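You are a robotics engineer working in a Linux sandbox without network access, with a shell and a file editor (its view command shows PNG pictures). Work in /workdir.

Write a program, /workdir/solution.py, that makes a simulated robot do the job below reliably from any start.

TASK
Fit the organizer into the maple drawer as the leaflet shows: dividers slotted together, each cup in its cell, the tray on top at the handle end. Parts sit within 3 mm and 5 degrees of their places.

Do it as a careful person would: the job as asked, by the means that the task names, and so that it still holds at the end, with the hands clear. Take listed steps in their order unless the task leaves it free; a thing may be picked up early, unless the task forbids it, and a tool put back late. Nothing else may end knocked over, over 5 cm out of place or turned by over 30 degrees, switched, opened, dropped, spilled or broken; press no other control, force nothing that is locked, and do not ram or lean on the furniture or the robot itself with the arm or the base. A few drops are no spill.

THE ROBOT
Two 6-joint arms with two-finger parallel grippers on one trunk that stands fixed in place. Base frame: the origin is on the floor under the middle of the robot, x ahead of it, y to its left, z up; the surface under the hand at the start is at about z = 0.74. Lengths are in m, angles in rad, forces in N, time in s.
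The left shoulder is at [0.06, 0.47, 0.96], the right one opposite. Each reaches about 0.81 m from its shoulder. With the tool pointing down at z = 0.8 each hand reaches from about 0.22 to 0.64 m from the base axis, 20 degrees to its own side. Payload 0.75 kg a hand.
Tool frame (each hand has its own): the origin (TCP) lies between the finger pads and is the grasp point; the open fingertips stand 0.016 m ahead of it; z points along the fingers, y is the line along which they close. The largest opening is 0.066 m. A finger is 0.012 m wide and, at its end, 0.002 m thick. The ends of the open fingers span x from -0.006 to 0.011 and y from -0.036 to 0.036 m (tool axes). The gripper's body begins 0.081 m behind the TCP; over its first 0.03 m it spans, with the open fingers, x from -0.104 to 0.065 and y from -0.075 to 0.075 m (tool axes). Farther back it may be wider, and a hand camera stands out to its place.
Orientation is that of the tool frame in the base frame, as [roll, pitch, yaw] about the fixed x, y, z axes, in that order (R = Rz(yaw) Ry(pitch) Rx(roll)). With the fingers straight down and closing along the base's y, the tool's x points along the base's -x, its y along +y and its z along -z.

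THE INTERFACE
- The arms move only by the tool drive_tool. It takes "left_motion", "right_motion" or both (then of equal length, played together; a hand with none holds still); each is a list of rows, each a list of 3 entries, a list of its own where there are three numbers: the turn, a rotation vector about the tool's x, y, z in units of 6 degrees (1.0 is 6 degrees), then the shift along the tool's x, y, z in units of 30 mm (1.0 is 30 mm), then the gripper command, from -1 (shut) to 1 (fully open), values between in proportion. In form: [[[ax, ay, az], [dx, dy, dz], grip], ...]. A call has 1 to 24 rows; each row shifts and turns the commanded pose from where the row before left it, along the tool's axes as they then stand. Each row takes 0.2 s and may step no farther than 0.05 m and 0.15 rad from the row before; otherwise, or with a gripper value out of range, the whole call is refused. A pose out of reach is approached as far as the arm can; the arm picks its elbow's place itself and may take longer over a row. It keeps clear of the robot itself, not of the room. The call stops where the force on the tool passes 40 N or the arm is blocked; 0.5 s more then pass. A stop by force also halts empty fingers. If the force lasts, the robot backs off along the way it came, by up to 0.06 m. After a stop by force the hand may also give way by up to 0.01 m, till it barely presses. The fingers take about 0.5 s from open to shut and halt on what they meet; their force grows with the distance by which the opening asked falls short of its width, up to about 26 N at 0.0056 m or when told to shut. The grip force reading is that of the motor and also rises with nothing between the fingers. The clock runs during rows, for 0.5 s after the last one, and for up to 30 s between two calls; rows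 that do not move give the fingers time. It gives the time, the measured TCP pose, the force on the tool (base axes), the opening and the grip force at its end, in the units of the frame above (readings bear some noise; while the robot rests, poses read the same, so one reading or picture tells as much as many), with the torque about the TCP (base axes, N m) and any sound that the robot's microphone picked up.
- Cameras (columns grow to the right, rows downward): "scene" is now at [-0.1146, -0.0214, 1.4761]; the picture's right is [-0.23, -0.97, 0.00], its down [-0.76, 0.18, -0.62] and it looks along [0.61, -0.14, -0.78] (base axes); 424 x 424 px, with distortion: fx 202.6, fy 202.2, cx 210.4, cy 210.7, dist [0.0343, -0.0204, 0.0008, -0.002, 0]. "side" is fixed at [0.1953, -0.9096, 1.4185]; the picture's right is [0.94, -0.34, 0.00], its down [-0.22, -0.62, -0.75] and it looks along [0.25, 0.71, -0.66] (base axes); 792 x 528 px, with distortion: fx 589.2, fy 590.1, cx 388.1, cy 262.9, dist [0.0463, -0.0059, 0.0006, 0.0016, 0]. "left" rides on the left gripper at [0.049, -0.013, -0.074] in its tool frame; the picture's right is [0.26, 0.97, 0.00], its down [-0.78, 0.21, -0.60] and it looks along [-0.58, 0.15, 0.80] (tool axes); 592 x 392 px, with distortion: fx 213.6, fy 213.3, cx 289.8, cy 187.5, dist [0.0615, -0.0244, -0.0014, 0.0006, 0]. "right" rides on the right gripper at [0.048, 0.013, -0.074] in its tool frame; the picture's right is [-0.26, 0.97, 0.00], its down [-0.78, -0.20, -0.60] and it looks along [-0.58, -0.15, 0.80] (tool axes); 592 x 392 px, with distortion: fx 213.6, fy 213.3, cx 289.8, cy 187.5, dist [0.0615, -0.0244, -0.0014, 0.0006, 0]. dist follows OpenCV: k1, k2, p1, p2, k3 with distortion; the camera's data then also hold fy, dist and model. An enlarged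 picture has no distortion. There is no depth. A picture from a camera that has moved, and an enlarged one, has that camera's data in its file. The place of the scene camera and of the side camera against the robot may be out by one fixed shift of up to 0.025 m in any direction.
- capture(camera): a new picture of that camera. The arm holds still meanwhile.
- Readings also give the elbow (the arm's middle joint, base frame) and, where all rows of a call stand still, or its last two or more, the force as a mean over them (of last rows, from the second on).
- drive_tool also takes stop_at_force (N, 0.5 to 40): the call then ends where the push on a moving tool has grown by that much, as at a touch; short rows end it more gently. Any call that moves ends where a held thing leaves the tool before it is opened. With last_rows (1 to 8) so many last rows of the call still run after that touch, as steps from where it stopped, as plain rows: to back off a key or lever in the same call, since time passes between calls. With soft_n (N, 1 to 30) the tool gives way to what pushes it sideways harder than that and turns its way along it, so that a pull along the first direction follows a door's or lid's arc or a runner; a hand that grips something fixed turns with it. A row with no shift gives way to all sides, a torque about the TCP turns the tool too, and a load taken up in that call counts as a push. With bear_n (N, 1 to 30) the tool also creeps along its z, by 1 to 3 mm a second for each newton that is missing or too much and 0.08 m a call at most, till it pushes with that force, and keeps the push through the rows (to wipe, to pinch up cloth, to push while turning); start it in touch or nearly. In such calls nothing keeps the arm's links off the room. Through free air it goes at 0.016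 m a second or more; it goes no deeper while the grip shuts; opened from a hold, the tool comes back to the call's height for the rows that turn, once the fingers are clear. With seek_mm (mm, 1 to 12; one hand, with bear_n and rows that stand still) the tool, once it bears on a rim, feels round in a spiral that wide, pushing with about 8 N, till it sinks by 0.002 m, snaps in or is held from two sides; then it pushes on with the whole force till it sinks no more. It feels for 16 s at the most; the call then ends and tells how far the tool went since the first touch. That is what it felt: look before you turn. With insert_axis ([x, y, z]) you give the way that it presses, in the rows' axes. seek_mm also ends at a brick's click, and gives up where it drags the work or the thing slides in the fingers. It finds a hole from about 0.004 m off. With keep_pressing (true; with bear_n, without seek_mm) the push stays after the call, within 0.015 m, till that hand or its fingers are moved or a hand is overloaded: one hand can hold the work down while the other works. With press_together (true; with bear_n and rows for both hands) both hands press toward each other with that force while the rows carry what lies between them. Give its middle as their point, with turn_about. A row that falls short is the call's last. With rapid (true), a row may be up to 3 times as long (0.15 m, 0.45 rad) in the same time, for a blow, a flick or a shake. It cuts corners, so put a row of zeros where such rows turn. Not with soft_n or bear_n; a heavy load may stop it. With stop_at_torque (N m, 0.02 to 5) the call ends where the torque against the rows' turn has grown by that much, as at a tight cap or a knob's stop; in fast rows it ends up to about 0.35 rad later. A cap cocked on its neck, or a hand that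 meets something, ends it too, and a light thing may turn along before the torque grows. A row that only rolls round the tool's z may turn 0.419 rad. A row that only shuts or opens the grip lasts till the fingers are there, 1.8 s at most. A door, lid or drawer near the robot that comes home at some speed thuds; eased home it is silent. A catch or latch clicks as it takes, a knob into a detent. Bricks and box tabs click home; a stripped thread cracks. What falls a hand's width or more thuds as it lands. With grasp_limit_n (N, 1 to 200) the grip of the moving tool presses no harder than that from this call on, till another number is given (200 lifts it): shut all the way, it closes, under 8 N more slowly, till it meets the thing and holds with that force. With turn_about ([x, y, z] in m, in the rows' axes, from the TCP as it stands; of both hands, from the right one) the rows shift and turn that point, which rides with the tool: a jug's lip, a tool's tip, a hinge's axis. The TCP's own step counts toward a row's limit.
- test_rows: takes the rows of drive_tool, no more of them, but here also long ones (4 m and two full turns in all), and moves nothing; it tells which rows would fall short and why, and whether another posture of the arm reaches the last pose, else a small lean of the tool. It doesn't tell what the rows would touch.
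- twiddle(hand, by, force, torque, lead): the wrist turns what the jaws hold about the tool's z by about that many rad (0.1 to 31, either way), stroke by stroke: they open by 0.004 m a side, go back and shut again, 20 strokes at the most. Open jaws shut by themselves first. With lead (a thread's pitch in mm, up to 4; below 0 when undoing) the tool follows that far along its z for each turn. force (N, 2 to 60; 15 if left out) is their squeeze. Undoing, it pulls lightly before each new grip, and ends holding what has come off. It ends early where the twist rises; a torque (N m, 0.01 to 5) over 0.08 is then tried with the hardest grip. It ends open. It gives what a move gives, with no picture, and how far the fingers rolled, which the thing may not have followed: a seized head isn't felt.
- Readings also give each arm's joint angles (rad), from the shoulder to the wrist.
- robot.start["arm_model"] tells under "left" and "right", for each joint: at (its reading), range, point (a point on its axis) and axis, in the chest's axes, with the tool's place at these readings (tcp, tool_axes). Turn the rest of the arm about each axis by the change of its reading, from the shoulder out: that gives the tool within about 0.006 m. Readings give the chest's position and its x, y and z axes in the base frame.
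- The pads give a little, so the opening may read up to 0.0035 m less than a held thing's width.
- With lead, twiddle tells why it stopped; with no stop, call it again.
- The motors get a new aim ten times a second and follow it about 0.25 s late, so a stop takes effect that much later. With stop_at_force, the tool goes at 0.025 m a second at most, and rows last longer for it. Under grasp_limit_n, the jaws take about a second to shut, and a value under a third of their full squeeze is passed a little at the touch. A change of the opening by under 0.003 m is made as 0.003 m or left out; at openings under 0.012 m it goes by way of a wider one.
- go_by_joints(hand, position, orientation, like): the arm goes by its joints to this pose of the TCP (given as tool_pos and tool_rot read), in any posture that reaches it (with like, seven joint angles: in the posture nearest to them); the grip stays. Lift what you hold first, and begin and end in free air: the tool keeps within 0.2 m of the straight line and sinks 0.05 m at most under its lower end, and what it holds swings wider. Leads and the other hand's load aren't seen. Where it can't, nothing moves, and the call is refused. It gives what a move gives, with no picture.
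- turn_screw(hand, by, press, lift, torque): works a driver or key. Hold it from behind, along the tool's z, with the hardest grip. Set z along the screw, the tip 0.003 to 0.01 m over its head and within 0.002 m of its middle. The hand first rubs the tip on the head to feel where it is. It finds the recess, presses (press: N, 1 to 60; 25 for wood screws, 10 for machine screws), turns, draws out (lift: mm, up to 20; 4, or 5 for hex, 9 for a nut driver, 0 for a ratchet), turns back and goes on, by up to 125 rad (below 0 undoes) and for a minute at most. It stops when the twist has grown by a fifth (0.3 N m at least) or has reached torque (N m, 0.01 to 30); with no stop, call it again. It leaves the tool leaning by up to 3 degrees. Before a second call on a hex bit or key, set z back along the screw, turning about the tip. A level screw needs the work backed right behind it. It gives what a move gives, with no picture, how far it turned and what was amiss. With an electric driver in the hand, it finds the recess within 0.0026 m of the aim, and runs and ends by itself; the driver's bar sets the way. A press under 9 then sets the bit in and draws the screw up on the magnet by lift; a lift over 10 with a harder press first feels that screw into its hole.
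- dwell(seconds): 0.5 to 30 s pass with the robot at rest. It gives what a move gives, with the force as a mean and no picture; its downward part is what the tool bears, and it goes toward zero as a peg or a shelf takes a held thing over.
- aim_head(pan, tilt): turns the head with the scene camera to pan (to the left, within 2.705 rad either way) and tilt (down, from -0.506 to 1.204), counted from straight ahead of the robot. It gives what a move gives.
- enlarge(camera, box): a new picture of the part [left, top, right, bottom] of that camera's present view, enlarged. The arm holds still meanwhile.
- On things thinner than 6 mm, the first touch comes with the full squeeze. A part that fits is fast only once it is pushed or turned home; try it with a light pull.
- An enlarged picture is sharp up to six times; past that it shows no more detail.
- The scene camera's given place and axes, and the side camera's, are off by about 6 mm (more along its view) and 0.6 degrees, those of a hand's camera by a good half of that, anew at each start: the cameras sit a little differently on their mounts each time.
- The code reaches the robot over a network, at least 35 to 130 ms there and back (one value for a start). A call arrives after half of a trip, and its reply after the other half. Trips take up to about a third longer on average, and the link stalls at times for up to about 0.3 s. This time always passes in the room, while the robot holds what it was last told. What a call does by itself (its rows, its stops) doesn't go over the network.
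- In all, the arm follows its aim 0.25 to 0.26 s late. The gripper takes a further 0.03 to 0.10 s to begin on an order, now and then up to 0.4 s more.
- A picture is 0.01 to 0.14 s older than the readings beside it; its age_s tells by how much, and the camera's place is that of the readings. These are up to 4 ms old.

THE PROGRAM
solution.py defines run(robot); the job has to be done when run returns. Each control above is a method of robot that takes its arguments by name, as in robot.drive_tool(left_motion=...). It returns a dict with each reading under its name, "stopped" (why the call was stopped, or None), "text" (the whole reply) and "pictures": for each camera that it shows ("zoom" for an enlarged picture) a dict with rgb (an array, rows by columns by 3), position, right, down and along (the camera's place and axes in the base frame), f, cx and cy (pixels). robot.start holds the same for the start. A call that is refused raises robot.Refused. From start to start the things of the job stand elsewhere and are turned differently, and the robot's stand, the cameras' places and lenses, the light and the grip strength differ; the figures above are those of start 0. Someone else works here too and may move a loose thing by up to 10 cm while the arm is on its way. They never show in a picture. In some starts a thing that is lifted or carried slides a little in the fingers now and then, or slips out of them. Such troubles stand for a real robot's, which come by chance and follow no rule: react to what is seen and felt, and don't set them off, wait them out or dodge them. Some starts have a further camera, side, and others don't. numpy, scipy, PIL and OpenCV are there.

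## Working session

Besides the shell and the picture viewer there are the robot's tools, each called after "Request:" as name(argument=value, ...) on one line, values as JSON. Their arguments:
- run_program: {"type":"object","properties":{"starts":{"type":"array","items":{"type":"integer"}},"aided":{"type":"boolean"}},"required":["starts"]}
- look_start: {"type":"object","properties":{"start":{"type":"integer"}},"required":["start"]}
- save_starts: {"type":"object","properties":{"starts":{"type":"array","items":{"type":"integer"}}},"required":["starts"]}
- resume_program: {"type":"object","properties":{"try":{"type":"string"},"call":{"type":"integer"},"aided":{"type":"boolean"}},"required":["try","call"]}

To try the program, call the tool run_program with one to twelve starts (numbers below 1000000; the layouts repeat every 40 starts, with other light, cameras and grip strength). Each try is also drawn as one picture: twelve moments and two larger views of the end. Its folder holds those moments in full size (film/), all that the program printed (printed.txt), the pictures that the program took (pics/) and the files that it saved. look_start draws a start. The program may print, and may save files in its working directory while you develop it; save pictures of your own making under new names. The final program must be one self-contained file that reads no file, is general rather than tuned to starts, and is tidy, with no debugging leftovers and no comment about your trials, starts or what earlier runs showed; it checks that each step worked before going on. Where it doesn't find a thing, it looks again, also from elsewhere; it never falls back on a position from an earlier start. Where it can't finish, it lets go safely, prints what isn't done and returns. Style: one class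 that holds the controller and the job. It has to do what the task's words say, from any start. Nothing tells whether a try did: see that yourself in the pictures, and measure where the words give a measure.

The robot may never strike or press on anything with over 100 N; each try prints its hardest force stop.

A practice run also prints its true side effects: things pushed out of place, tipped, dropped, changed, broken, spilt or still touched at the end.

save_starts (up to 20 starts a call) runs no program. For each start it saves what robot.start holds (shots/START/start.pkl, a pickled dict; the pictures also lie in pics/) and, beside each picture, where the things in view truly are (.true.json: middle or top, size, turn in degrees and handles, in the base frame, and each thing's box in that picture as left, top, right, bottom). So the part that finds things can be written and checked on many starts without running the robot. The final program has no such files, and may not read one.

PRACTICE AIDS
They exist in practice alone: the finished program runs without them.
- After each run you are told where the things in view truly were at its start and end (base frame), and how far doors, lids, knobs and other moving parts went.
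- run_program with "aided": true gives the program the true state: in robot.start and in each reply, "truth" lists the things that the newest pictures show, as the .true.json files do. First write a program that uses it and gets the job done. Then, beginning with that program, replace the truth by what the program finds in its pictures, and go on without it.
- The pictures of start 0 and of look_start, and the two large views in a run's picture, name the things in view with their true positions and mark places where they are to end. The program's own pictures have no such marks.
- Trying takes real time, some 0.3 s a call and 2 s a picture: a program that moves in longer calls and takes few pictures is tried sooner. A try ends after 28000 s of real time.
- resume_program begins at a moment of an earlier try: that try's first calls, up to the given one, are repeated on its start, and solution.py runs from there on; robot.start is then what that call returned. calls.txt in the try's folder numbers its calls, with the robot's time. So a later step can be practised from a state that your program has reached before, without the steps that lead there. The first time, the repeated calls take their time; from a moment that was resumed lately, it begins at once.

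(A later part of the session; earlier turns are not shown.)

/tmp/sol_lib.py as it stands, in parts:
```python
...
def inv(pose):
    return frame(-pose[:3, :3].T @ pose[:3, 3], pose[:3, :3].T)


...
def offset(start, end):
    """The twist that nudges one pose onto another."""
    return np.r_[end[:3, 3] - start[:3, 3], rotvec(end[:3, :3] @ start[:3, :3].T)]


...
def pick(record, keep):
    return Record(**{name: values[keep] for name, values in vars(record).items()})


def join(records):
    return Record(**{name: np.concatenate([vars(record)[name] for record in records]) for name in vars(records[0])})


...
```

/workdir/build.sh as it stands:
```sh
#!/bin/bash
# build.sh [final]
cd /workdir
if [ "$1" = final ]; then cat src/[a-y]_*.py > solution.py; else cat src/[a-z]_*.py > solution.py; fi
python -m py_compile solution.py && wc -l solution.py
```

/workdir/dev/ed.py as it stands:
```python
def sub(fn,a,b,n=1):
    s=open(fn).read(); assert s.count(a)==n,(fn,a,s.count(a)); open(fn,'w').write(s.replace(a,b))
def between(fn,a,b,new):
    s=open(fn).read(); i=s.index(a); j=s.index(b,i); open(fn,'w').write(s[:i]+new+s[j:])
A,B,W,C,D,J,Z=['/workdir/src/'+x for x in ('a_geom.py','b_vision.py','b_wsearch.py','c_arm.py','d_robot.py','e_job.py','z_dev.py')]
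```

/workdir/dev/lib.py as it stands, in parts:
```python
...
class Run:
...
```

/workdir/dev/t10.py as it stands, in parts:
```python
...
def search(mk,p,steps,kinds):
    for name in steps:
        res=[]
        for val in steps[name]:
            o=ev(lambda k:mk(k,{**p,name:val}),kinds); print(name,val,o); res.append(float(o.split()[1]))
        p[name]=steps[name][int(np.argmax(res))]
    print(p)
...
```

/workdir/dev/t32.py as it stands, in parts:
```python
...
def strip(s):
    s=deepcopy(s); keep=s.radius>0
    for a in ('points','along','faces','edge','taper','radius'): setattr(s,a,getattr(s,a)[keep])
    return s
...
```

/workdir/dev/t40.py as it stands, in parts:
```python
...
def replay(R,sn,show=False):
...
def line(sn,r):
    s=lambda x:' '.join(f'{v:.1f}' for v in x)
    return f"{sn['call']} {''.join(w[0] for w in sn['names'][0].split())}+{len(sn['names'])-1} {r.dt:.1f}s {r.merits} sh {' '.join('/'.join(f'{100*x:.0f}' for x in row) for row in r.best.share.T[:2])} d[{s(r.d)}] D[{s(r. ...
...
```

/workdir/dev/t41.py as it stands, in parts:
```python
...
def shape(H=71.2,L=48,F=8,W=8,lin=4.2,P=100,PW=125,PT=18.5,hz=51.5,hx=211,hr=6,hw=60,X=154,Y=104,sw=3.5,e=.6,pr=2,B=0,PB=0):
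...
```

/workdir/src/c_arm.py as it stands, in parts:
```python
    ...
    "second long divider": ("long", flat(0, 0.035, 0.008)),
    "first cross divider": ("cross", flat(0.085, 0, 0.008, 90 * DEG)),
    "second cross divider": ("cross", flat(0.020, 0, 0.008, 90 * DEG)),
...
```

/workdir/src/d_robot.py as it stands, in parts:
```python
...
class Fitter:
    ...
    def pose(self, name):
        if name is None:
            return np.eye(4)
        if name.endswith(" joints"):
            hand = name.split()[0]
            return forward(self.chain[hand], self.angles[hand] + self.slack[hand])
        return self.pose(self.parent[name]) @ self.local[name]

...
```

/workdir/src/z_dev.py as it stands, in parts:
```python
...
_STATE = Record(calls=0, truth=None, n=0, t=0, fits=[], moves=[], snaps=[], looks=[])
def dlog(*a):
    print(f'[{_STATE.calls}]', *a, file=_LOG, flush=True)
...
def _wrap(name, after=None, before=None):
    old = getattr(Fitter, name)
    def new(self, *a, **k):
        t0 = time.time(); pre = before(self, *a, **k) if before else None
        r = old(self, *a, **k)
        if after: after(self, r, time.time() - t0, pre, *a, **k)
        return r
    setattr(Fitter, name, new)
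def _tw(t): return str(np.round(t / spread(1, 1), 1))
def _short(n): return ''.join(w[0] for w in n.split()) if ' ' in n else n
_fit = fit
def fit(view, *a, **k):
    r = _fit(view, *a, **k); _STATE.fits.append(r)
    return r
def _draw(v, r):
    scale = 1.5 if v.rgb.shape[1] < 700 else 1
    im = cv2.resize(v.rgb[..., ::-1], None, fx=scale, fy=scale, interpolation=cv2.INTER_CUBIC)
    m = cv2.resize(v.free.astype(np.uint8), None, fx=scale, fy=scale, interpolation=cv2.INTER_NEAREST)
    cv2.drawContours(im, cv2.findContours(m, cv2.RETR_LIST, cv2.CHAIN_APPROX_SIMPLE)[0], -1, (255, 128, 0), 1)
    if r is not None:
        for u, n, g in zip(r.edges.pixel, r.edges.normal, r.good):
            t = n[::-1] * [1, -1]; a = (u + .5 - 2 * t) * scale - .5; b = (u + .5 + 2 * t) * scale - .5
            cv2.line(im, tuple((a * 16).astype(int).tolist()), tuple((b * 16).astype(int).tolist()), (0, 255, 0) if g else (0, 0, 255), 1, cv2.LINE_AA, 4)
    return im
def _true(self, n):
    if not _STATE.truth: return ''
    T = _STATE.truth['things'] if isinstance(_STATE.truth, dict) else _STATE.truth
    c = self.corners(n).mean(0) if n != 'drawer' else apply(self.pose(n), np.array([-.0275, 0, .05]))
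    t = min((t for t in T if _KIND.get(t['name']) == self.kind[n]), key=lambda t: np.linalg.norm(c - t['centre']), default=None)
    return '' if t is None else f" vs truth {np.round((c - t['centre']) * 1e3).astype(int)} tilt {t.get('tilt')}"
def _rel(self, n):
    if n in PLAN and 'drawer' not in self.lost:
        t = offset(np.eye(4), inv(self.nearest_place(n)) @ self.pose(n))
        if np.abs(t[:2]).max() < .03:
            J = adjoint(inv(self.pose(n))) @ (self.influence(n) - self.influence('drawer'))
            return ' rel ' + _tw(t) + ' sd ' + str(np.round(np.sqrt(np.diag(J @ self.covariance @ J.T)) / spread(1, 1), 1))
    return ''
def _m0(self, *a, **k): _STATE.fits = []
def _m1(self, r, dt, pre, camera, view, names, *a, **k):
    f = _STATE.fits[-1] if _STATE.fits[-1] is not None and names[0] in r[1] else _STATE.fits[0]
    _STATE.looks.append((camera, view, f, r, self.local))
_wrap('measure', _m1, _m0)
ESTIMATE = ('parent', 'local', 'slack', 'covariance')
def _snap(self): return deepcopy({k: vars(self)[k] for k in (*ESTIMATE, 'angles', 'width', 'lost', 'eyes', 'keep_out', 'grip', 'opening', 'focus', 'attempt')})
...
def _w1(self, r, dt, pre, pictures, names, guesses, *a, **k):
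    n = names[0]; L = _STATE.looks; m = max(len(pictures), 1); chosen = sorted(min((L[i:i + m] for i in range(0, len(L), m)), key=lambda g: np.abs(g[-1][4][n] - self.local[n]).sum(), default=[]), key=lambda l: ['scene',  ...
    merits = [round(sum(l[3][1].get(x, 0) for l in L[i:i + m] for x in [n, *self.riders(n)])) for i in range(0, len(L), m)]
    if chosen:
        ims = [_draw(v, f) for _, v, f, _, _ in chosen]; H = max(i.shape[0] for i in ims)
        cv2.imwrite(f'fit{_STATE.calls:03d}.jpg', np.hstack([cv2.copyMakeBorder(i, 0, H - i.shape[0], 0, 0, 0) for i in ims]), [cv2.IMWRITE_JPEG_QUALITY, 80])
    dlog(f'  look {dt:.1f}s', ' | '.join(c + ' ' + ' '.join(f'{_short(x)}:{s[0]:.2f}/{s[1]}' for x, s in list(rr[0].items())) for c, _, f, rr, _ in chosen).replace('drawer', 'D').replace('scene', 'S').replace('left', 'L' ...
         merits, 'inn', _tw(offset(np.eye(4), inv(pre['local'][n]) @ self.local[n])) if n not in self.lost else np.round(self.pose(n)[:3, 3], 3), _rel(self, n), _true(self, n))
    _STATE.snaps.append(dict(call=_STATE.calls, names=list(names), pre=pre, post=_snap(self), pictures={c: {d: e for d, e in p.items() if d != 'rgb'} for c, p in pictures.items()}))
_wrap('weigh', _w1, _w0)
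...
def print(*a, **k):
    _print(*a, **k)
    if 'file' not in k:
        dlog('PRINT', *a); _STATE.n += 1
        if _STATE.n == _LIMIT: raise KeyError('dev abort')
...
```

```bash
cd /workdir; cat > /tmp/e.py <<'EOF'
import sys; sys.path.insert(0,'/workdir/dev')
from ed import *
between(Z,"_fit = fit\n","def _draw","")
between(Z,"def _m0(self","ESTIMATE =",'''def _m1(self, r, dt, pre, views, names, *a, **k): _STATE.looks.append((r, views))
_wrap('measure', _m1)
''')
between(Z,"    n = names[0]; L = _STATE.looks","    _STATE.snaps.append(dict(call=_STATE.calls, names",'''    n = names[0]; L = _STATE.looks; best, views = [l for l in L if hasattr(l[0], 'estimate')][-1]
    if views:
        ims = []
        for j, v in enumerate(views.values()):
            sel = best.edges.pair // len(names) == j if hasattr(best, 'edges') else None
            ims.append(_draw(v, None if sel is None else Record(edges=pick(best.edges, sel), good=best.good[sel])))
        H = max(i.shape[0] for i in ims)
        cv2.imwrite(f'fit{_STATE.calls:03d}.jpg', np.hstack([cv2.copyMakeBorder(i, 0, H - i.shape[0], 0, 0, 0) for i in ims]), [cv2.IMWRITE_JPEG_QUALITY, 80])
    dlog(f'  look {dt:.1f}s', ''.join(c[0] for c in views), ' '.join(_short(x) + ':' + '/'.join(f'{100 * s:.0f}' for s in best.share[:, j]) for j, x in enumerate(names)).replace('drawer', 'D'), f'= {r[n]:.2f}',
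         [round(l[0].merit) for l in L], 'inn', _tw(offset(np.eye(4), inv(pre['local'][n]) @ self.local[n])) if n not in self.lost else np.round(self.pose(n)[:3, 3], 3), _rel(self, n), _true(self, n))
''')
EOF
python /tmp/e.py; ./build.sh; python - <<'EOF'
import re
print(open('/workdir/src/z_dev.py').read().count('_STATE.fits'))
EOF
```

```text
1696 solution.py
0
```

Request:
run_program(starts=[87,94,96,114], aided=true)

```text
start 87: the program ran to its end; ended at 1015 s after 618 calls; force stops 0; side effects: none; picture: runs/018_start87/film.png
truly, at the start (base frame, m): maple drawer case middle [0.525, -0.065, 0.79], turned 107.0 degrees; long divider middle [0.557, 0.348, 0.766], turned -9.0 degrees; cross divider middle [0.545, 0.264, 0.766], turned -9.0 degrees; long divider middle [0.551, 0.306, 0.766], turned -9.0 degrees; cross divider middle [0.538, 0.223, 0.766], turned -9.0 degrees; blue organizer cup middle [0.64, -0.362, 0.776], turned 169.0 degrees; white organizer cup middle [0.461, -0.34, 0.776], turned 64.0 degrees; sliding top tray middle [0.493, -0.487, 0.756], turned -99.0 degrees; divider board middle [0.548, 0.285, 0.75], turned -99.0 degrees
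truly, at the end (base frame, m): maple drawer case middle [0.501, -0.072, 0.79], turned 107.0 degrees; long divider middle [0.46, -0.055, 0.768], turned 107.0 degrees; cross divider middle [0.488, -0.026, 0.768], turned -164.0 degrees; long divider middle [0.527, -0.035, 0.768], turned 107.0 degrees; cross divider middle [0.469, 0.036, 0.768], turned 17.0 degrees; blue organizer cup middle [0.544, 0.024, 0.778], turned 104.0 degrees; white organizer cup middle [0.412, -0.013, 0.778], turned -73.0 degrees; sliding top tray middle [0.521, -0.141, 0.799], turned -74.0 degrees; divider board middle [0.548, 0.285, 0.75], turned -99.0 degrees; cup board middle [0.592, -0.415, 0.743], turned -101.0 degrees
Every part is in its place.
real 1736 cpu 320 calls 618 sim 1015.0

start 94: the program ran to its end; ended at 998 s after 637 calls; force stops 0; side effects: none; picture: runs/018_start94/film.png
truly, at the start (base frame, m): maple drawer case middle [0.494, 0.039, 0.79], turned 1.0 degrees; long divider middle [0.487, 0.367, 0.766], turned -2.0 degrees; cross divider middle [0.484, 0.283, 0.766], turned -2.0 degrees; long divider middle [0.486, 0.325, 0.766], turned -2.0 degrees; cross divider middle [0.482, 0.241, 0.766], turned -2.0 degrees; blue organizer cup middle [0.533, -0.263, 0.776], turned 95.0 degrees; white organizer cup middle [0.415, -0.286, 0.776], turned 116.0 degrees; sliding top tray middle [0.499, -0.422, 0.757], turned -107.0 degrees; divider board middle [0.485, 0.304, 0.75], turned -92.0 degrees; cup board middle [0.509, -0.332, 0.743], turned -90.0 degrees
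truly, at the end (base frame, m): maple drawer case middle [0.472, 0.048, 0.79], turned 2.0 degrees; long divider middle [0.499, 0.084, 0.768], turned 2.0 degrees; cross divider middle [0.52, 0.049, 0.768], turned -88.0 degrees; long divider middle [0.501, 0.014, 0.768], turned 2.0 degrees; cross divider middle [0.585, 0.051, 0.768], turned -88.0 degrees; blue organizer cup middle [0.555, -0.019, 0.778], turned 91.0 degrees; white organizer cup middle [0.548, 0.117, 0.778], turned -178.0 degrees; sliding top tray middle [0.4, 0.047, 0.799], turned 2.0 degrees; divider board middle [0.485, 0.304, 0.75], turned -92.0 degrees; cup board middle [0.509, -0.331, 0.743], turned -90.0 degrees
Every part is in its place.
real 1730 cpu 317 calls 637 sim 997.6

start 96: the program ran to its end; ended at 968 s after 582 calls; force stops 0; side effects: none; picture: runs/018_start96/film.png
truly, at the start (base frame, m): maple drawer case middle [0.489, -0.113, 0.79], turned -91.0 degrees; long divider middle [0.532, 0.272, 0.766], turned 2.0 degrees; cross divider middle [0.535, 0.188, 0.766], turned 2.0 degrees; long divider middle [0.534, 0.23, 0.766], turned 2.0 degrees; cross divider middle [0.537, 0.146, 0.766], turned 2.0 degrees; blue organizer cup middle [0.644, -0.362, 0.776], turned 103.0 degrees; white organizer cup middle [0.427, -0.403, 0.775], turned 120.0 degrees; sliding top tray middle [0.547, -0.533, 0.757], turned -99.0 degrees; divider board middle [0.535, 0.209, 0.75], turned -88.0 degrees
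truly, at the end (base frame, m): maple drawer case middle [0.489, -0.113, 0.79], turned -91.0 degrees; long divider middle [0.524, -0.141, 0.768], turned -90.0 degrees; cross divider middle [0.489, -0.16, 0.768], turned 179.0 degrees; long divider middle [0.454, -0.14, 0.768], turned -91.0 degrees; cross divider middle [0.489, -0.226, 0.768], turned 180.0 degrees; blue organizer cup middle [0.42, -0.191, 0.778], turned -91.0 degrees; white organizer cup middle [0.558, -0.193, 0.778], turned 0.0 degrees; sliding top tray middle [0.49, -0.04, 0.799], turned 89.0 degrees; divider board middle [0.534, 0.211, 0.75], turned -88.0 degrees; cup board middle [0.594, -0.451, 0.743], turned -82.0 degrees
Every part is in its place.
real 1691 cpu 331 calls 582 sim 967.6

start 114: the program ran to its end; ended at 1087 s after 714 calls; force stops 0; side effects: none; picture: runs/018_start114/film.png
truly, at the start (base frame, m): maple drawer case middle [0.499, -0.038, 0.79], turned -179.0 degrees; long divider middle [0.509, 0.435, 0.766], turned 11.0 degrees; cross divider middle [0.525, 0.352, 0.766], turned 11.0 degrees; long divider middle [0.517, 0.393, 0.766], turned 11.0 degrees; cross divider middle [0.533, 0.311, 0.766], turned 11.0 degrees; blue organizer cup middle [0.595, -0.261, 0.776], turned -131.0 degrees; white organizer cup middle [0.438, -0.228, 0.776], turned 175.0 degrees; sliding top tray middle [0.531, -0.391, 0.757], turned -133.0 degrees; divider board middle [0.521, 0.373, 0.75], turned -79.0 degrees; cup board middle [0.53, -0.313, 0.743], turned -102.0 degrees
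truly, at the end (base frame, m): maple drawer case middle [0.517, -0.041, 0.79], turned -177.0 degrees; long divider middle [0.492, -0.077, 0.768], turned -177.0 degrees; cross divider middle [0.47, -0.043, 0.768], turned -87.0 degrees; long divider middle [0.488, -0.007, 0.768], turned -177.0 degrees; cross divider middle [0.405, -0.047, 0.768], turned -87.0 degrees; blue organizer cup middle [0.434, 0.025, 0.778], turned -86.0 degrees; white organizer cup middle [0.442, -0.114, 0.778], turned -87.0 degrees; sliding top tray middle [0.59, -0.036, 0.799], turned 4.0 degrees; divider board middle [0.521, 0.375, 0.75], turned -79.0 degrees; cup board middle [0.53, -0.313, 0.743], turned -102.0 degrees
second long divider: it keeps catching
second long divider: it keeps catching
second long divider: it keeps catching
Every part is in its place.
real 1940 cpu 348 calls 714 sim 1086.3
```

```bash
cd /workdir; ls runs/018_start114 | grep -v '^fit' ; cat summ.py | head -30; cut -c1-230 runs/018_start114/dev.txt | grep -v ' mv \|travel\|jaws' | sed -n 28,110p
```

```text
calls.txt
dev.txt
film
film.png
log.pkl
pics
printed.txt
solution.py
import json,glob,pickle
for s in range(40):
    T={}
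    for f in glob.glob(f'shots/{s}/pics/*.true.json'):
        for t in json.load(open(f))['things']:
            T[(t['name'],tuple(t['centre']))]=t
    d=pickle.load(open(f'shots/{s}/start.pkl','rb'))
    print('==',s,d['left_tool_pos'],d['right_tool_pos'],d['chest position'],d['head pan, tilt'],list(d['pictures']), d['pictures']['scene']['position'], d['pictures']['left']['rgb'].shape,d['pictures']['left']['f'])
    for k in sorted(T):
        t=T[k]; print('   ',t['name'],t['centre'],t['size'],t['yaw'])
[71]   look 4.8s slr rack:87/89/99 fld:93/87/91 sld:93/93/64 fcd:89/66/99 scd:93/28/95 = 0.91 [622, 624] inn [ 0.3 -0.   0.1 -0.   0.   0. ]   vs truth [-10  -1   0] tilt 0
[71] PLAN first long divider 3.3s cost 0.5 left tip [10.  0. 17.] z [-0.34  0.   -0.94] w 6 z 0.008
[71] GRASP ['first long divider', 'left'] t=149.6
[76]   look 2.9s slr rack:83/73/95 fld:87/66/91 sld:86/83/56 fcd:88/80/99 scd:92/89/97 = 0.83 [451, 451] inn [ 4.8 -3.9  0.2  0.  -0.  -0.3]   vs truth [-4 -4  1] tilt 0
[80]   look 3.1s slr rack:81/62/96 fld:74/77/87 sld:77/66/55 fcd:90/68/99 scd:92/84/95 = 0.79 [440, 440] inn [-0.  -0.   0.1 -0.   0.   0. ]   vs truth [-4 -4  1] tilt 0
[84]   look 2.6s slr rack:82/62/95 fld:75/73/88 sld:87/64/58 fcd:89/84/98 scd:87/90/85 = 0.80 [410, 411] inn [-0.  -0.1  0.   0.   0.  -0. ]   vs truth [-4 -4  1] tilt 0
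[86] PLAN first long divider 0.0s cost 0.3 left tip [10. -0. 15.] z [-0.34  0.   -0.94] w 0 z 0.008
[86] PUT ['first long divider'] t=176.9
[91]   look 4.0s slr fld:87/63/97 D:79/92/78 = 0.80 [294, 296] inn [ 2.8  0.7 -0.7  0.1  0.1 -0.1]  rel [  5.2  -0.1 116.4   0.4  -0.1  -0.2] sd [0.2 0.2 0.3 0.3 0.1 0.1]  vs truth [-6 -4  0] tilt 0
[91] ENTER ['first long divider'] t=185.3
[99]   look 2.4s slr fld:67/84/55 D:86/93/75 = 0.68 [315, 314] inn [ 0.1 -0.1 -0.9 -0.2 -0.4  0.2]  rel [ 0.8 -2.8 44.9 -0.6 -0.4  0.1] sd [0.2 0.2 0.2 0.3 0.1 0.1]  vs truth [-6 -5  0] tilt 1
[107]   look 5.2s slr fld:75/79/72 D:86/89/74 = 0.74 [295, 300, 306, 302] inn [ 0.3 -0.1 -0.  -0.  -0.1  0. ]  rel [ 1.2 -0.7 28.8 -0.2  0.1 -0.1] sd [0.4 0.2 0.3 0.3 0.1 0.1]  vs truth [-7 -5  0] tilt 0
[111]   look 4.8s slr fld:100/84/82 D:87/93/72 = 0.82 [311, 313, 317, 322] inn [-0.1 -0.1  0.4 -0.4  0.7 -0.1]  rel [-0.   0.6 25.6 -0.2  1.1 -0. ] sd [0.2 0.2 0.3 0.3 0.1 0.1]  vs truth [-7 -4  0] tilt 1
[111] LET_GO ['first long divider', 'drawer'] t=213.1
[116] INSPECT ['first long divider'] t=230.5
[120]   look 6.1s slr fld:88/95/94 D:87/93/79 = 0.91 [485, 406, 480] inn [  0.9  -0.3 -25.7  -0.5  -1.   -0. ]  rel [ 0.4  0.2 -0.2 -0.7  0.1 -0. ] sd [0.2 0.2 0.2 0.4 0.1 0.1]  vs truth [-7 -4  0] tilt 0
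[120] INSTALL ['second long divider'] t=232.3
[125]   look 2.8s slr rack:90/90/96 sld:91/91/66 fcd:89/59/97 scd:96/66/93 = 0.91 [519, 534] inn [-0.1  1.6  0.  -0.   0.   0.1]   vs truth [-2 -6  0] tilt 0
[125] PLAN second long divider 8.2s cost 5.1 left tip [-90.   0.  17.] z [ 0.26  0.   -0.97] w 6 > tip [10.  0. 17.] z [-0.34  0.   -0.94] w 6 at [ 0.29 -0.04  0.9 ]
[125] GRASP ['second long divider', 'left'] t=245.3
[131]   look 2.5s slr rack:87/79/94 sld:80/53/72 fcd:90/98/95 scd:97/65/92 = 0.86 [449, 449] inn [ 0.2  0.4  0.   0.  -0.   0. ]   vs truth [-2 -6  0] tilt 0
[135]   look 2.6s slr rack:82/72/93 sld:76/53/70 fcd:90/100/96 scd:97/92/92 = 0.81 [434, 435] inn [-0.  0.  0. -0.  0. -0.]   vs truth [-2 -6  0] tilt 0
[140]   look 2.4s slr rack:88/71/94 sld:70/59/68 fcd:90/95/96 scd:95/89/92 = 0.83 [421, 422] inn [0.  0.1 0.  0.  0.  0. ]   vs truth [-2 -6  0] tilt 0
[142] PLAN second long divider 1.5s cost 5.5 left tip [-91.  -0.  17.] z [ 0.26 -0.   -0.97] w 0 > tip [10.  0. 17.] z [-0.34  0.   -0.94] w 6 at [ 0.29 -0.04  0.9 ]
[142] HAND_OVER ['second long divider'] t=283.4
[148]   look 1.2s slr sld:94/37/73 = 0.67 [92, 92] inn [-0.3 -0.3  0.6 -0.   0.  -0.1]   vs truth [-5 -2 -1] tilt 2
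[148] GRASP ['second long divider', 'right'] t=299.3
[154]   look 1.0s slr sld:93/31/42 = 0.55 [56, 55] inn [-0.3 -0.2 -0.  -0.  -0.3 -0.1]   vs truth [-6 -2  0] tilt 2
[159]   look 1.1s slr sld:83/32/50 = 0.54 [43, 43] inn [ 0.3  0.4 -0.   0.8  0.1  0.1]   vs truth [-6 -2  0] tilt 2
[163]   look 1.1s slr sld:84/31/51 = 0.55 [38, 39] inn [-0.4  0.1 -0.1  0.6 -0.1 -0. ]   vs truth [-6 -1  0] tilt 2
[168] PLAN second long divider 0.0s cost 0.0 right tip [12. -0. 16.] z [-0.34 -0.   -0.94] w 0 z 0.008
[168] PUT ['second long divider'] t=330.5
[175]   look 4.4s slr sld:72/71/69 D:81/87/95 = 0.69 [341, 339] inn [ 0.5 -0.6 -2.4 -0.4 -2.3  0.5]  rel [  0.4   0.9 111.5  -0.1  -2.2   0.2] sd [0.2 0.2 0.2 0.3 0.1 0.1]  vs truth [-6 -4  0] tilt 2
[175] ENTER ['second long divider'] t=349.1
[183]   look 1.7s slr sld:55/73/81 D:82/84/94 = 0.73 [332, 330] inn [ 1.8 -0.2 -0.3 -0.   0.6  0.1]  rel [ 1.1 -1.1 48.2  0.   0.6  0.4] sd [0.2 0.2 0.2 0.2 0.1 0.1]  vs truth [-8 -4  0] tilt 1
[193]   look 2.8s slr sld:40/69/76 D:85/86/94 = 0.68 [336, 339] inn [ 0.1  0.4 -0.4  0.6 -1.4 -0.7]  rel [ 0.7 -3.  39.2  0.5 -0.6 -0.3] sd [0.3 0.2 0.2 0.2 0.1 0.1]  vs truth [-7 -4  0] tilt 1
[197]   look 2.3s slr sld:50/73/79 D:86/83/96 = 0.73 [353, 350] inn [-0.8  0.   0.  -0.1 -0.6 -0. ]  rel [-0.4 -0.9 46.2  0.3 -0.4  0.4] sd [0.4 0.2 0.2 0.2 0.1 0.1]  vs truth [-6 -4  0] tilt 1
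[204]   look 3.7s slr sld:33/75/74 D:88/85/91 = 0.70 [341, 340] inn [-0.5  0.   0.3 -0.1  2.   0. ]  rel [-0.7 -0.9 30.3  0.2  2.4  0. ] sd [0.2 0.2 0.2 0.2 0.1 0.1]  vs truth [-7 -4  0] tilt 2
[208]   look 1.9s slr sld:67/73/77 D:85/84/95 = 0.73 [343, 339] inn [-0.  -0.1  0.1 -0.1  0.2  0. ]  rel [-0.6 -0.4 49.1 -0.1  0.  -0.2] sd [0.4 0.2 0.2 0.2 0.1 0.1]  vs truth [-6 -4  0] tilt 0
[214]   look 3.6s slr sld:31/67/78 D:88/84/92 = 0.67 [339, 339] inn [-1.   0.2  0.9  0.3  2.7 -0.4]  rel [-1.  -0.5 34.9  0.4  3.2 -0.2] sd [0.3 0.2 0.2 0.2 0.1 0.1]  vs truth [-6 -4  0] tilt 3
[218]   look 1.5s slr sld:53/64/83 D:84/89/94 = 0.70 [345, 338] inn [-0.  -0.1 -0.  -0.2 -0.2  0.2]  rel [-0.6 -0.4 48.   0.2 -0.5  0.3] sd [0.3 0.2 0.2 0.2 0.1 0.1]  vs truth [-6 -4  0] tilt 1
[228]   look 2.5s slr sld:53/68/82 D:85/87/95 = 0.71 [342, 343] inn [ 3.  -0.1  1.6 -0.5 -2.   0.1]  rel [ 2.  -4.  42.1 -0.6 -1.1  0.2] sd [0.3 0.2 0.2 0.2 0.1 0.1]  vs truth [-8 -4  2] tilt 0
[228] PRINT second long divider: it keeps catching
[228] INSTALL ['second long divider'] t=415.7
[229] PLAN second long divider 0.0s cost 0.1 right tip [ 9.  0. 16.] z [-0.35  0.01 -0.94] w 0 z 0.008
[229] PUT ['second long divider'] t=420.8
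[233]   look 1.7s slr sld:67/74/74 D:77/86/94 = 0.72 [320, 324] inn [-1.8 -0.  -1.6  0.2  0.4  0. ]  rel [ -6.8   2.  117.1   0.    0.9   0. ] sd [0.3 0.2 0.2 0.2 0.1 0.1]  vs truth [-7 -4  0] tilt 2
[233] ENTER ['second long divider'] t=422.5
[242]   look 1.5s slr sld:53/73/81 D:85/88/94 = 0.72 [348, 349] inn [-0.5 -0.1  0.  -0.   0.8  0. ]  rel [-0.4 -1.  47.7  0.1  0.8  0.2] sd [0.4 0.2 0.2 0.2 0.1 0.1]  vs truth [-6 -4  1] tilt 1
[252]   look 4.1s slr sld:42/69/83 D:85/87/91 = 0.71 [339, 343] inn [-1.4  0.2  0.2  0.4  2.5 -0.3]  rel [-1.2  1.  32.4  0.5  2.7 -0.5] sd [0.3 0.2 0.2 0.2 0.1 0.1]  vs truth [-6 -4  0] tilt 3
[256]   look 1.5s slr sld:58/65/80 D:85/86/94 = 0.69 [337, 344] inn [ 1.2 -0.1  0.7 -0.2  0.5  0.2]  rel [ 0.3  0.8 47.8 -0.   0.8  0.1] sd [0.2 0.2 0.2 0.2 0.1 0.1]  vs truth [-7 -4  1] tilt 1
[266]   look 2.9s slr sld:44/66/84 D:81/86/95 = 0.69 [335, 332] inn [-2.  -0.   1.   0.   3.2  0.1]  rel [-1.1 -0.8 37.4 -0.   3.8 -0. ] sd [0.3 0.2 0.2 0.2 0.1 0.1]  vs truth [-6 -4  0] tilt 4
[270]   look 2.0s slr sld:67/66/82 D:83/86/91 = 0.72 [307, 313] inn [ 1.  -0.4  1.8 -0.8  1.5  0.7]  rel [ 1.  -1.2 41.8 -0.2  0.8 -0. ] sd [0.2 0.2 0.2 0.2 0.1 0.1]  vs truth [-7 -4  2] tilt 2
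[280]   look 3.5s slr sld:64/66/82 D:84/86/91 = 0.71 [319, 318] inn [-2.4  0.2 -0.7  0.5  2.7 -0.1]  rel [-1.4 -0.2 35.4  0.4  3.2 -0.2] sd [0.2 0.2 0.2 0.2 0.1 0.1]  vs truth [-6 -4  0] tilt 3
[284]   look 1.5s slr sld:71/70/85 D:81/81/91 = 0.75 [309, 316] inn [ 0.  -0.   0.5 -0.2 -0.7  0. ]  rel [-0.8 -0.5 49.3  0.  -0.7 -0.1] sd [0.4 0.2 0.2 0.2 0.1 0.1]  vs truth [-6 -4  1] tilt 0
[290]   look 1.8s slr sld:67/70/84 D:82/84/93 = 0.74 [319, 323] inn [ 2.4  0.1 -0.7  0.1 -0.9 -0.4]  rel [ 0.9 -4.1 40.7 -0.1  0.  -0.2] sd [0.2 0.2 0.2 0.2 0.1 0.1]  vs truth [-8 -4  1] tilt 0
[290] PRINT second long divider: it keeps catching
[290] INSTALL ['second long divider'] t=491.5
[291] PLAN second long divider 0.0s cost 0.0 right tip [ 9.  0. 17.] z [-0.19  0.01 -0.98] w 0 z 0.008
[291] PUT ['second long divider'] t=496.0
[295]   look 1.2s slr sld:70/74/84 D:83/81/93 = 0.76 [326, 328] inn [-0.8 -0.  -0.7  0.  -0.7  0.1]  rel [ -5.    3.3 117.3   0.4  -0.3  -0.1] sd [0.3 0.2 0.2 0.2 0.1 0.1]  vs truth [-6 -4  0] tilt 1
[295] ENTER ['second long divider'] t=497.6
[304]   look 1.7s slr sld:71/66/81 D:83/84/92 = 0.72 [320, 319] inn [ 0.5 -0.1  0.8 -0.3  1.3 -0.2]  rel [ 1.  -0.8 47.8  0.1  1.3 -0.1] sd [0.2 0.2 0.2 0.2 0.1 0.1]  vs truth [-8 -4  1] tilt 2
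[314]   look 2.5s slr sld:64/73/70 D:85/84/92 = 0.69 [311, 312] inn [-2.3  0.1  0.1  0.4  2.5  0.3]  rel [-1.   0.1 29.3  0.2  2.4 -0. ] sd [0.2 0.2 0.2 0.2 0.1 0.1]  vs truth [-6 -4  0] tilt 2
[318]   look 3.6s slr sld:66/74/85 D:80/81/91 = 0.75 [299, 301] inn [ 1.9 -0.3  0.3 -0.5 -1.5  0.3]  rel [ 1.   1.9 45.2 -0.2 -1.9  0.1] sd [0.2 0.2 0.2 0.2 0.1 0.1]  vs truth [-8 -4  1] tilt 1
[327]   look 3.2s slr sld:68/65/82 D:84/86/93 = 0.71 [307, 304] inn [ 1.3  0.1  0.1  0.  -2.4 -0.1]  rel [ 1.  -2.8 40.  -0.4 -1.5 -0.5] sd [0.4 0.2 0.2 0.2 0.1 0.1]  vs truth [-8 -3  2] tilt 1
[331]   look 1.9s slr sld:71/64/80 D:85/87/92 = 0.71 [319, 313] inn [-0.8  0.  -0.9  0.  -0.5 -0. ]  rel [-0.1 -1.7 46.6  0.1 -0.4  0.1] sd [0.3 0.2 0.2 0.2 0.1 0.1]  vs truth [-7 -3  2] tilt 0
[339]   look 1.2s slr sld:61/72/83 D:88/88/94 = 0.73 [313, 317] inn [ 0.  -0.1 -0.3  0.1  1.4  0.2]  rel [-0.1 -0.2 31.8 -0.3  1.9  0.1] sd [0.3 0.2 0.2 0.2 0.1 0.1]  vs truth [-7 -4  1] tilt 2
[343]   look 2.5s slr sld:62/81/80 D:81/86/92 = 0.76 [310, 313] inn [ 1.3  0.1  0.1 -0.  -2.5  0. ]  rel [ 1.1 -0.1 50.3  0.  -2.5 -0.2] sd [0.4 0.2 0.2 0.2 0.1 0.1]  vs truth [-8 -4  1] tilt 2
[351]   look 2.3s slr sld:60/64/79 D:88/88/96 = 0.69 [326, 332] inn [ 1.1  0.2 -0.3  0.1 -1.6 -0.6]  rel [ 1.1 -4.8 40.7 -0.2 -0.5 -0.8] sd [0.3 0.2 0.2 0.2 0.1 0.1]  vs truth [-7 -4  2] tilt 0
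[351] PRINT second long divider: it keeps catching
[351] INSTALL ['second long divider'] t=564.4
[352] PLAN second long divider 0.0s cost 0.0 right tip [ 8.  0. 17.] z [-0.26  0.01 -0.97] w 0 z 0.008
[352] PUT ['second long divider'] t=569.3
[356]   look 1.2s slr sld:65/71/82 D:84/85/96 = 0.73 [303, 303] inn [-0.8 -0.2 -1.2 -0.  -0.9  0.3]  rel [ -7.    4.3 118.6   0.1  -0.1  -0.1] sd [0.4 0.2 0.2 0.2 0.1 0.1]  vs truth [-6 -4  1] tilt 1
[356] ENTER ['second long divider'] t=570.9
[366]   look 1.7s slr sld:60/66/81 D:89/90/94 = 0.70 [332, 339] inn [ 1.4 -0.1  0.8 -0.2  0.6  0. ]  rel [ 1.3 -0.9 49.  -0.2  0.5  0.1] sd [0.2 0.2 0.2 0.2 0.1 0.1]  vs truth [-9 -3  1] tilt 1
[376]   look 2.5s slr sld:47/69/77 D:87/88/91 = 0.68 [308, 314] inn [-2.7  0.2 -0.1  0.4  2.   0.1]  rel [-1.   0.2 29.8  0.5  2.3 -0.2] sd [0.3 0.2 0.2 0.2 0.1 0.1]  vs truth [-6 -4  1] tilt 3
[380]   look 1.2s slr sld:70/61/82 D:87/89/93 = 0.70 [316, 311] inn [ 0.4 -0.2 -0.2 -0.2 -0.9  0.1]  rel [-0.6  1.8 44.5  0.1 -0.9  0. ] sd [0.4 0.2 0.2 0.2 0.1 0.1]  vs truth [-6 -4  1] tilt 1
[389]   look 1.9s slr sld:61/71/70 D:89/90/91 = 0.68 [311, 313] inn [-0.4  0.1  0.   0.2  1.4 -0.1]  rel [-0.7 -0.3 29.1  0.2  1.8  0. ] sd [0.3 0.2 0.2 0.2 0.1 0.1]  vs truth [-6 -4  0] tilt 2
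[393]   look 1.0s slr sld:67/71/75 D:85/89/91 = 0.71 [302, 298] inn [-0.2  0.1  0.1  0.1  0.4 -0.2]  rel [-0.8 -0.6 20.5  0.3  0.5  0.1] sd [0.3 0.2 0.2 0.2 0.1 0.1]  vs truth [-6 -4  1] tilt 1
[397]   look 2.3s slr sld:31/71/62 D:85/87/92 = 0.61 [277, 277] inn [-0.9 -0.1  0.7 -0.2  2.3 -0.2]  rel [-0.9 -0.3  9.7 -0.2  2.2  0.2] sd [0.4 0.2 0.2 0.2 0.2 0.1]  vs truth [-6 -4  1] tilt 2
[397] LET_GO ['second long divider', 'drawer'] t=615.6
```

```bash
cd /workdir; awk '/^\[175\] ENTER/,/^\[228\] PRINT/' runs/018_start114/dev.txt | cut -c1-200 | sed 's/look.*inn/inn/; s/ sd .*//'
```

```text
[175] ENTER ['second long divider'] t=349.1
[176]     mv r n4 d31.9 err [ 0.   0.2 -0.6] q [ 2  0  4 -7 -5  7] w 0.0051
[177]     mv r n3 d18.5 err [ 1.  -1.5 -1.3] q [-5  1  1  7 -2 -6] w 0.0051
[178]     mv r n2 d7.4 err [-3.8  1.4 -0.6] q [ 4  1 -3 13 10 -5] w 0.0051
[179]     mv r n3 d12.3 err [-4.   3.2 -0.1] q [  6   2  -7  16   9 -10] w 0.0051
[180]     mv r n2 d3.4 err [-0.9  0.8 -1. ] q [ 1  3 -4  5  3 -8] w 0.0051
[183]   inn [ 1.8 -0.2 -0.3 -0.   0.6  0.1]  rel [ 1.1 -1.1 48.2  0.   0.6  0.4]
[184]     mv r n2 d2.3 err [-2.   1.1  0. ] q [ 2 -1  1  7  1 -2] w 0.0051
[185]     mv r n2 d2.4 err [-2.2  2.2 -0.1] q [ 3  0 -3 12  1 -3] w 0.0051
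[186]     mv r n2 d3.1 err [-2.2  1.8 -0.1] q [ 2  0 -2 12  2 -4] w 0.0051
[187]     mv r n2 d2.9 err [-2.   1.1 -0.6] q [ 3  2 -3  6  6 -2] w 0.0051
[188]     mv r n2 d2.4 err [-2.1  1.  -0.8] q [4 1 0 1 3 2] w 0.0051
[189]     mv r n2 d2.5 err [-2.   0.7 -0.5] q [ 4  1 -1  1  5 -3] w 0.0051
[190]     mv r n4 d20.8 err [-1.3  3.6 11.2] q [  8 -18  -5  -3  15  -4] w 0.0051
[193]   inn [ 0.1  0.4 -0.4  0.6 -1.4 -0.7]  rel [ 0.7 -3.  39.2  0.5 -0.6 -0.3]
[194]     mv r n2 d10.4 err [-1.7  1.  -2.4] q [ 5  4  1 -8 -1  2] w 0.0051
[197]   inn [-0.8  0.   0.  -0.1 -0.6 -0. ]  rel [-0.4 -0.9 46.2  0.3 -0.4  0.4]
[198]     mv r n2 d2.9 err [-0.9  1.  -1.8] q [ 2  5 -2  0  1 -4] w 0.0051
[199]     mv r n2 d2.3 err [-0.7  0.7 -1.1] q [ 1  2  0  1 -2 -2] w 0.0051
[200]     mv r n2 d1.5 err [-0.7 -0.  -0.6] q [ 1  0  3 -3 -2  5] w 0.0051
[201]     mv r n4 d20.6 err [-1.5  1.2  1.8] q [ 6 -3  0 -8  5 10] w 0.0051
[204]   inn [-0.5  0.   0.3 -0.1  2.   0. ]  rel [-0.7 -0.9 30.3  0.2  2.4  0. ]
[205]     mv r n3 d19.9 err [-0.4  0.6  0.3] q [ 1  2 -6  3  7  5] w 0.0051
[208]   inn [-0.  -0.1  0.1 -0.1  0.2  0. ]  rel [-0.6 -0.4 49.1 -0.1  0.  -0.2]
[209]     mv r n2 d1.9 err [-0.8  1.3  0.1] q [ 3 -1  2 -4 -4  7] w 0.0051
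[210]     mv r n2 d1.6 err [-0.5  0.2  0.7] q [ 0 -2  0  5  2 -2] w 0.0051
[211]     mv r n4 d21.9 err [-1.1  2.5  5.9] q [ 6 -8 -6 -2 12 -1] w 0.0051
[214]   inn [-1.   0.2  0.9  0.3  2.7 -0.4]  rel [-1.  -0.5 34.9  0.4  3.2 -0.2]
[215]     mv r n3 d15.4 err [ 0.  -0.  -0.4] q [ 0  5 -9  2 11 -5] w 0.0051
[218]   inn [-0.  -0.1 -0.  -0.2 -0.2  0.2]  rel [-0.6 -0.4 48.   0.2 -0.5  0.3]
[219]     mv r n2 d1.9 err [-0.5  0.2  0.7] q [ 3  0 -2 -5  5 -3] w 0.0051
[220]     mv r n2 d0.9 err [-0.6  0.6 -0.3] q [ 2 -1  3 -2 -4  2] w 0.0051
[221]     mv r n2 d0.9 err [-0.3  0.2  2.1] q [-1 -1 -8 11 12 -9] w 0.0051
[222]     mv r n2 d2.1 err [-0.5  0.6  0.5] q [ 3  0 -2 -3  4  3] w 0.0051
[223]     mv r n2 d0.9 err [-0.5  0.9  0.4] q [ 2  0  0 -1 -1  1] w 0.0051
[224]     mv r n2 d1.1 err [-0.6  1.   0.1] q [ 2 -1  2  0 -4  0] w 0.0051
[225]     mv r n4 d21.3 err [-0.2  2.  12. ] q [  4 -21  -3   0  14  -1] w 0.0051
[228]   inn [ 3.  -0.1  1.6 -0.5 -2.   0.1]  rel [ 2.  -4.  42.1 -0.6 -1.1  0.2]
[228] PRINT second long divider: it keeps catching
```

```bash
cd /workdir; cat > dev/chk.py <<'EOF'
# final placement errors from the last logged truth, or from text given on stdin
import sys,re,numpy as np
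txt=sys.stdin.read()
for m in re.finditer(r'start (\d+): the program(.*?)(?=\nstart \d+:|\Z)',txt,re.S):
    body=m.group(2); g=lambda l:[(n.strip(),np.array(eval(p)),float(y)) for n,p,y in re.findall(r'([a-z ]+) middle (\[[^\]]*\]), turned (-?[\d.]+)',l)]
    S=g(re.search(r'at the start.*',body).group(0)); E=g(re.search(r'at the end.*',body).group(0))
    print(m.group(1), [ (n,np.round((p-[q for k,q,_ in S if k==n][0])*1e3)[:2].tolist()) for n,p,y in E if 'drawer' in n])
EOF
for s in 87 94 96 114; do echo == $s; grep -A2 'INSPECT' runs/018_start$s/dev.txt | grep -c look; tail -n 40 runs/018_start$s/dev.txt | grep ' look' | tail -n 5 | sed 's/look.*slr//; s/\[[0-9, ]*\] inn.*rel/rel/; s/ sd .*vs/ vs/'; done
```

```text
== 87
0
[618]    fcd:67/95/80 D:94/90/90 = 0.81 rel [ 0.1  0.3  0.1  0.3 -0.1  0.2] vs truth [1 1 0] tilt 0
[618]    scd:84/92/91 D:94/91/91 = 0.88 rel [-0.1  0.1  0.2  0.2 -0.1 -0. ] vs truth [1 0 0] tilt 0
[618]    wc:97/100/95 D:94/90/91 = 0.95 rel [-1.4 -0.8 -0.1 -0.6 -0.5  0.2] vs truth [1 0 0] tilt 0
[618]    bc:100/95/75 D:95/91/91 = 0.89 rel [-1.4  0.9 -0.3  0.5  0.1 -2.3] vs truth [0 1 0] tilt 0
[618]    tray:87/86/88 D:95/90/91 = 0.86 rel [ 0.1  1.4  0.1  0.1  0.6 -0.2] vs truth [1 0 0] tilt 0
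== 94
0
[637]    fcd:95/83/100 D:91/97/90 = 0.88 rel [-0.   0.   0.3 -0.2 -0.3  0. ] vs truth [7 4 0] tilt 0
[637]    scd:95/93/100 D:91/97/91 = 0.93 rel [ 0.3 -0.3  0.  -0.4 -0.   0.1] vs truth [ 6  4 -1] tilt 0
[637]    wc:78/95/100 D:91/97/90 = 0.87 rel [-0.9  1.7 -0.8 -0.  -0.5  0.3] vs truth [ 7  5 -2] tilt 0
[637]    bc:100/92/86 D:91/96/91 = 0.90 rel [ 1.6  1.2 -0.2  0.7 -0.5  0.6] vs truth [ 7  5 -1] tilt 0
[637]    tray:81/86/86 D:91/97/91 = 0.83 rel [ 0.2 -1.5 -0.4  0.2 -0.9 -0.2] vs truth [ 7  4 -1] tilt 0
== 96
0
[582]    fcd:71/93/88 D:96/87/95 = 0.83 rel [-0.   1.1 -0.3  0.7 -0.3  0. ] vs truth [-4  2  1] tilt 0
[582]    scd:81/92/100 D:96/88/95 = 0.88 rel [-0.  -0.1  0.  -0.   0.   0. ] vs truth [-3  2  1] tilt 0
[582]    wc:69/90/92 D:96/87/95 = 0.84 rel [-1.   1.  -1.   0.1  0.3  0.1] vs truth [-3  3  0] tilt 0
[582]    bc:94/86/92 D:96/87/95 = 0.90 rel [ 0.4 -1.4 -0.6  0.4 -0.6 -0.7] vs truth [-4  3  0] tilt 0
[582]    tray:61/95/87 D:96/87/95 = 0.80 rel [-0.7 -0.6  0.2  0.   0.3  0. ] vs truth [-4  3  0] tilt 0
== 114
0
[714]    fcd:93/79/91 D:95/90/86 = 0.87 rel [ 0.8 -4.9 -0.6 -7.9  0.3 -0.1] vs truth [-8 -4 -1] tilt 0
[714]    scd:85/67/86 D:95/90/86 = 0.78 rel [-0.  -0.1 -0.3 -0.3  0.  -0. ] vs truth [-6 -4  0] tilt 0
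[714]    wc:93/100/76 D:96/90/86 = 0.86 rel [-0.4 -0.2 -0.1  0.1  0.2 -0.6] vs truth [-7 -3  0] tilt 0
[714]    bc:100/83/82 D:95/90/86 = 0.88 rel [ 0.9  0.5 -0.   0.9 -0.1 -0.1] vs truth [-6 -4  0] tilt 0
[714]    tray:83/91/86 D:96/90/86 = 0.86 rel [-0.3 -0.6 -0.2  0.   0.1  0.2] vs truth [-6 -4  0] tilt 0
```

```bash
cd /workdir; grep ' fcd:' runs/018_start114/dev.txt | grep 'D:' | sed 's/look.*slr//; s/ sd .*vs/ vs/' | tail -n 6; cd dev; cat > /tmp/t.py <<'EOF'
import sys; sys.path.insert(0,'/workdir/dev')
from t40 import *
R=Run('018_start114')
sn=[s for s in R.snaps if s['call']==714 and s.get('names',[''])[0]=='first cross divider'][0]
print(line(sn,replay(R,sn,True)))
EOF
python /tmp/t.py
```

```text
[451]    fcd:86/61/65 D:90/91/86 = 0.71 [320, 317] inn [-0.5 -0.1  0.   0.  -0.1  0.2]  rel [-0.5 -0.5 28.1 -0.  -0.3  0.2] vs truth [-7 -3  0] tilt 0
[455]    fcd:84/61/50 D:92/90/84 = 0.69 [308, 312] inn [0.9 0.  0.4 0.  0.1 0.1]  rel [ 0.4 -0.1 20.9  0.3  0.1  0. ] vs truth [-6 -4  1] tilt 0
[459]    fcd:89/56/67 D:94/88/84 = 0.71 [314, 314] inn [-0.4 -0.  -0.1  0.  -0.1  0. ]  rel [-0.  -0.6 11.   0.4 -0.4 -0. ] vs truth [-6 -3  1] tilt 1
[463]    fcd:56/67/75 D:93/85/85 = 0.61 [295, 297] inn [-0.   0.1 -0.1  0.2 -0.   0. ]  rel [ 0.4 -0.   1.3  0.2 -0.4 -0.2] vs truth [-6 -4  0] tilt 0
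[471]    fcd:95/86/83 D:92/89/89 = 0.88 [436, 448, 438] inn [-0.5 -4.8 -1.8 -8.2  0.7  0.2]  rel [-0.  -4.8 -0.6 -8.   0.3  0. ] vs truth [-8 -4 -1] tilt 0
[714]    fcd:93/79/91 D:95/90/86 = 0.87 [346, 357, 345] inn [ 0.8 -0.1  0.   0.1  0.  -0.1]  rel [ 0.8 -4.9 -0.6 -7.9  0.3 -0.1] vs truth [-8 -4 -1] tilt 0
714 fcd+1 4.4s [347, 356, 344] sh 89/88/83 95/89/85 d[-1.3 0.2 -0.1 0.1 0.2 0.2] D[-0.1 0.0 0.0] h[0.4 0.3]  rel[-0.5 -4.8 -0.8 -7.8 0.5 0.1]
```

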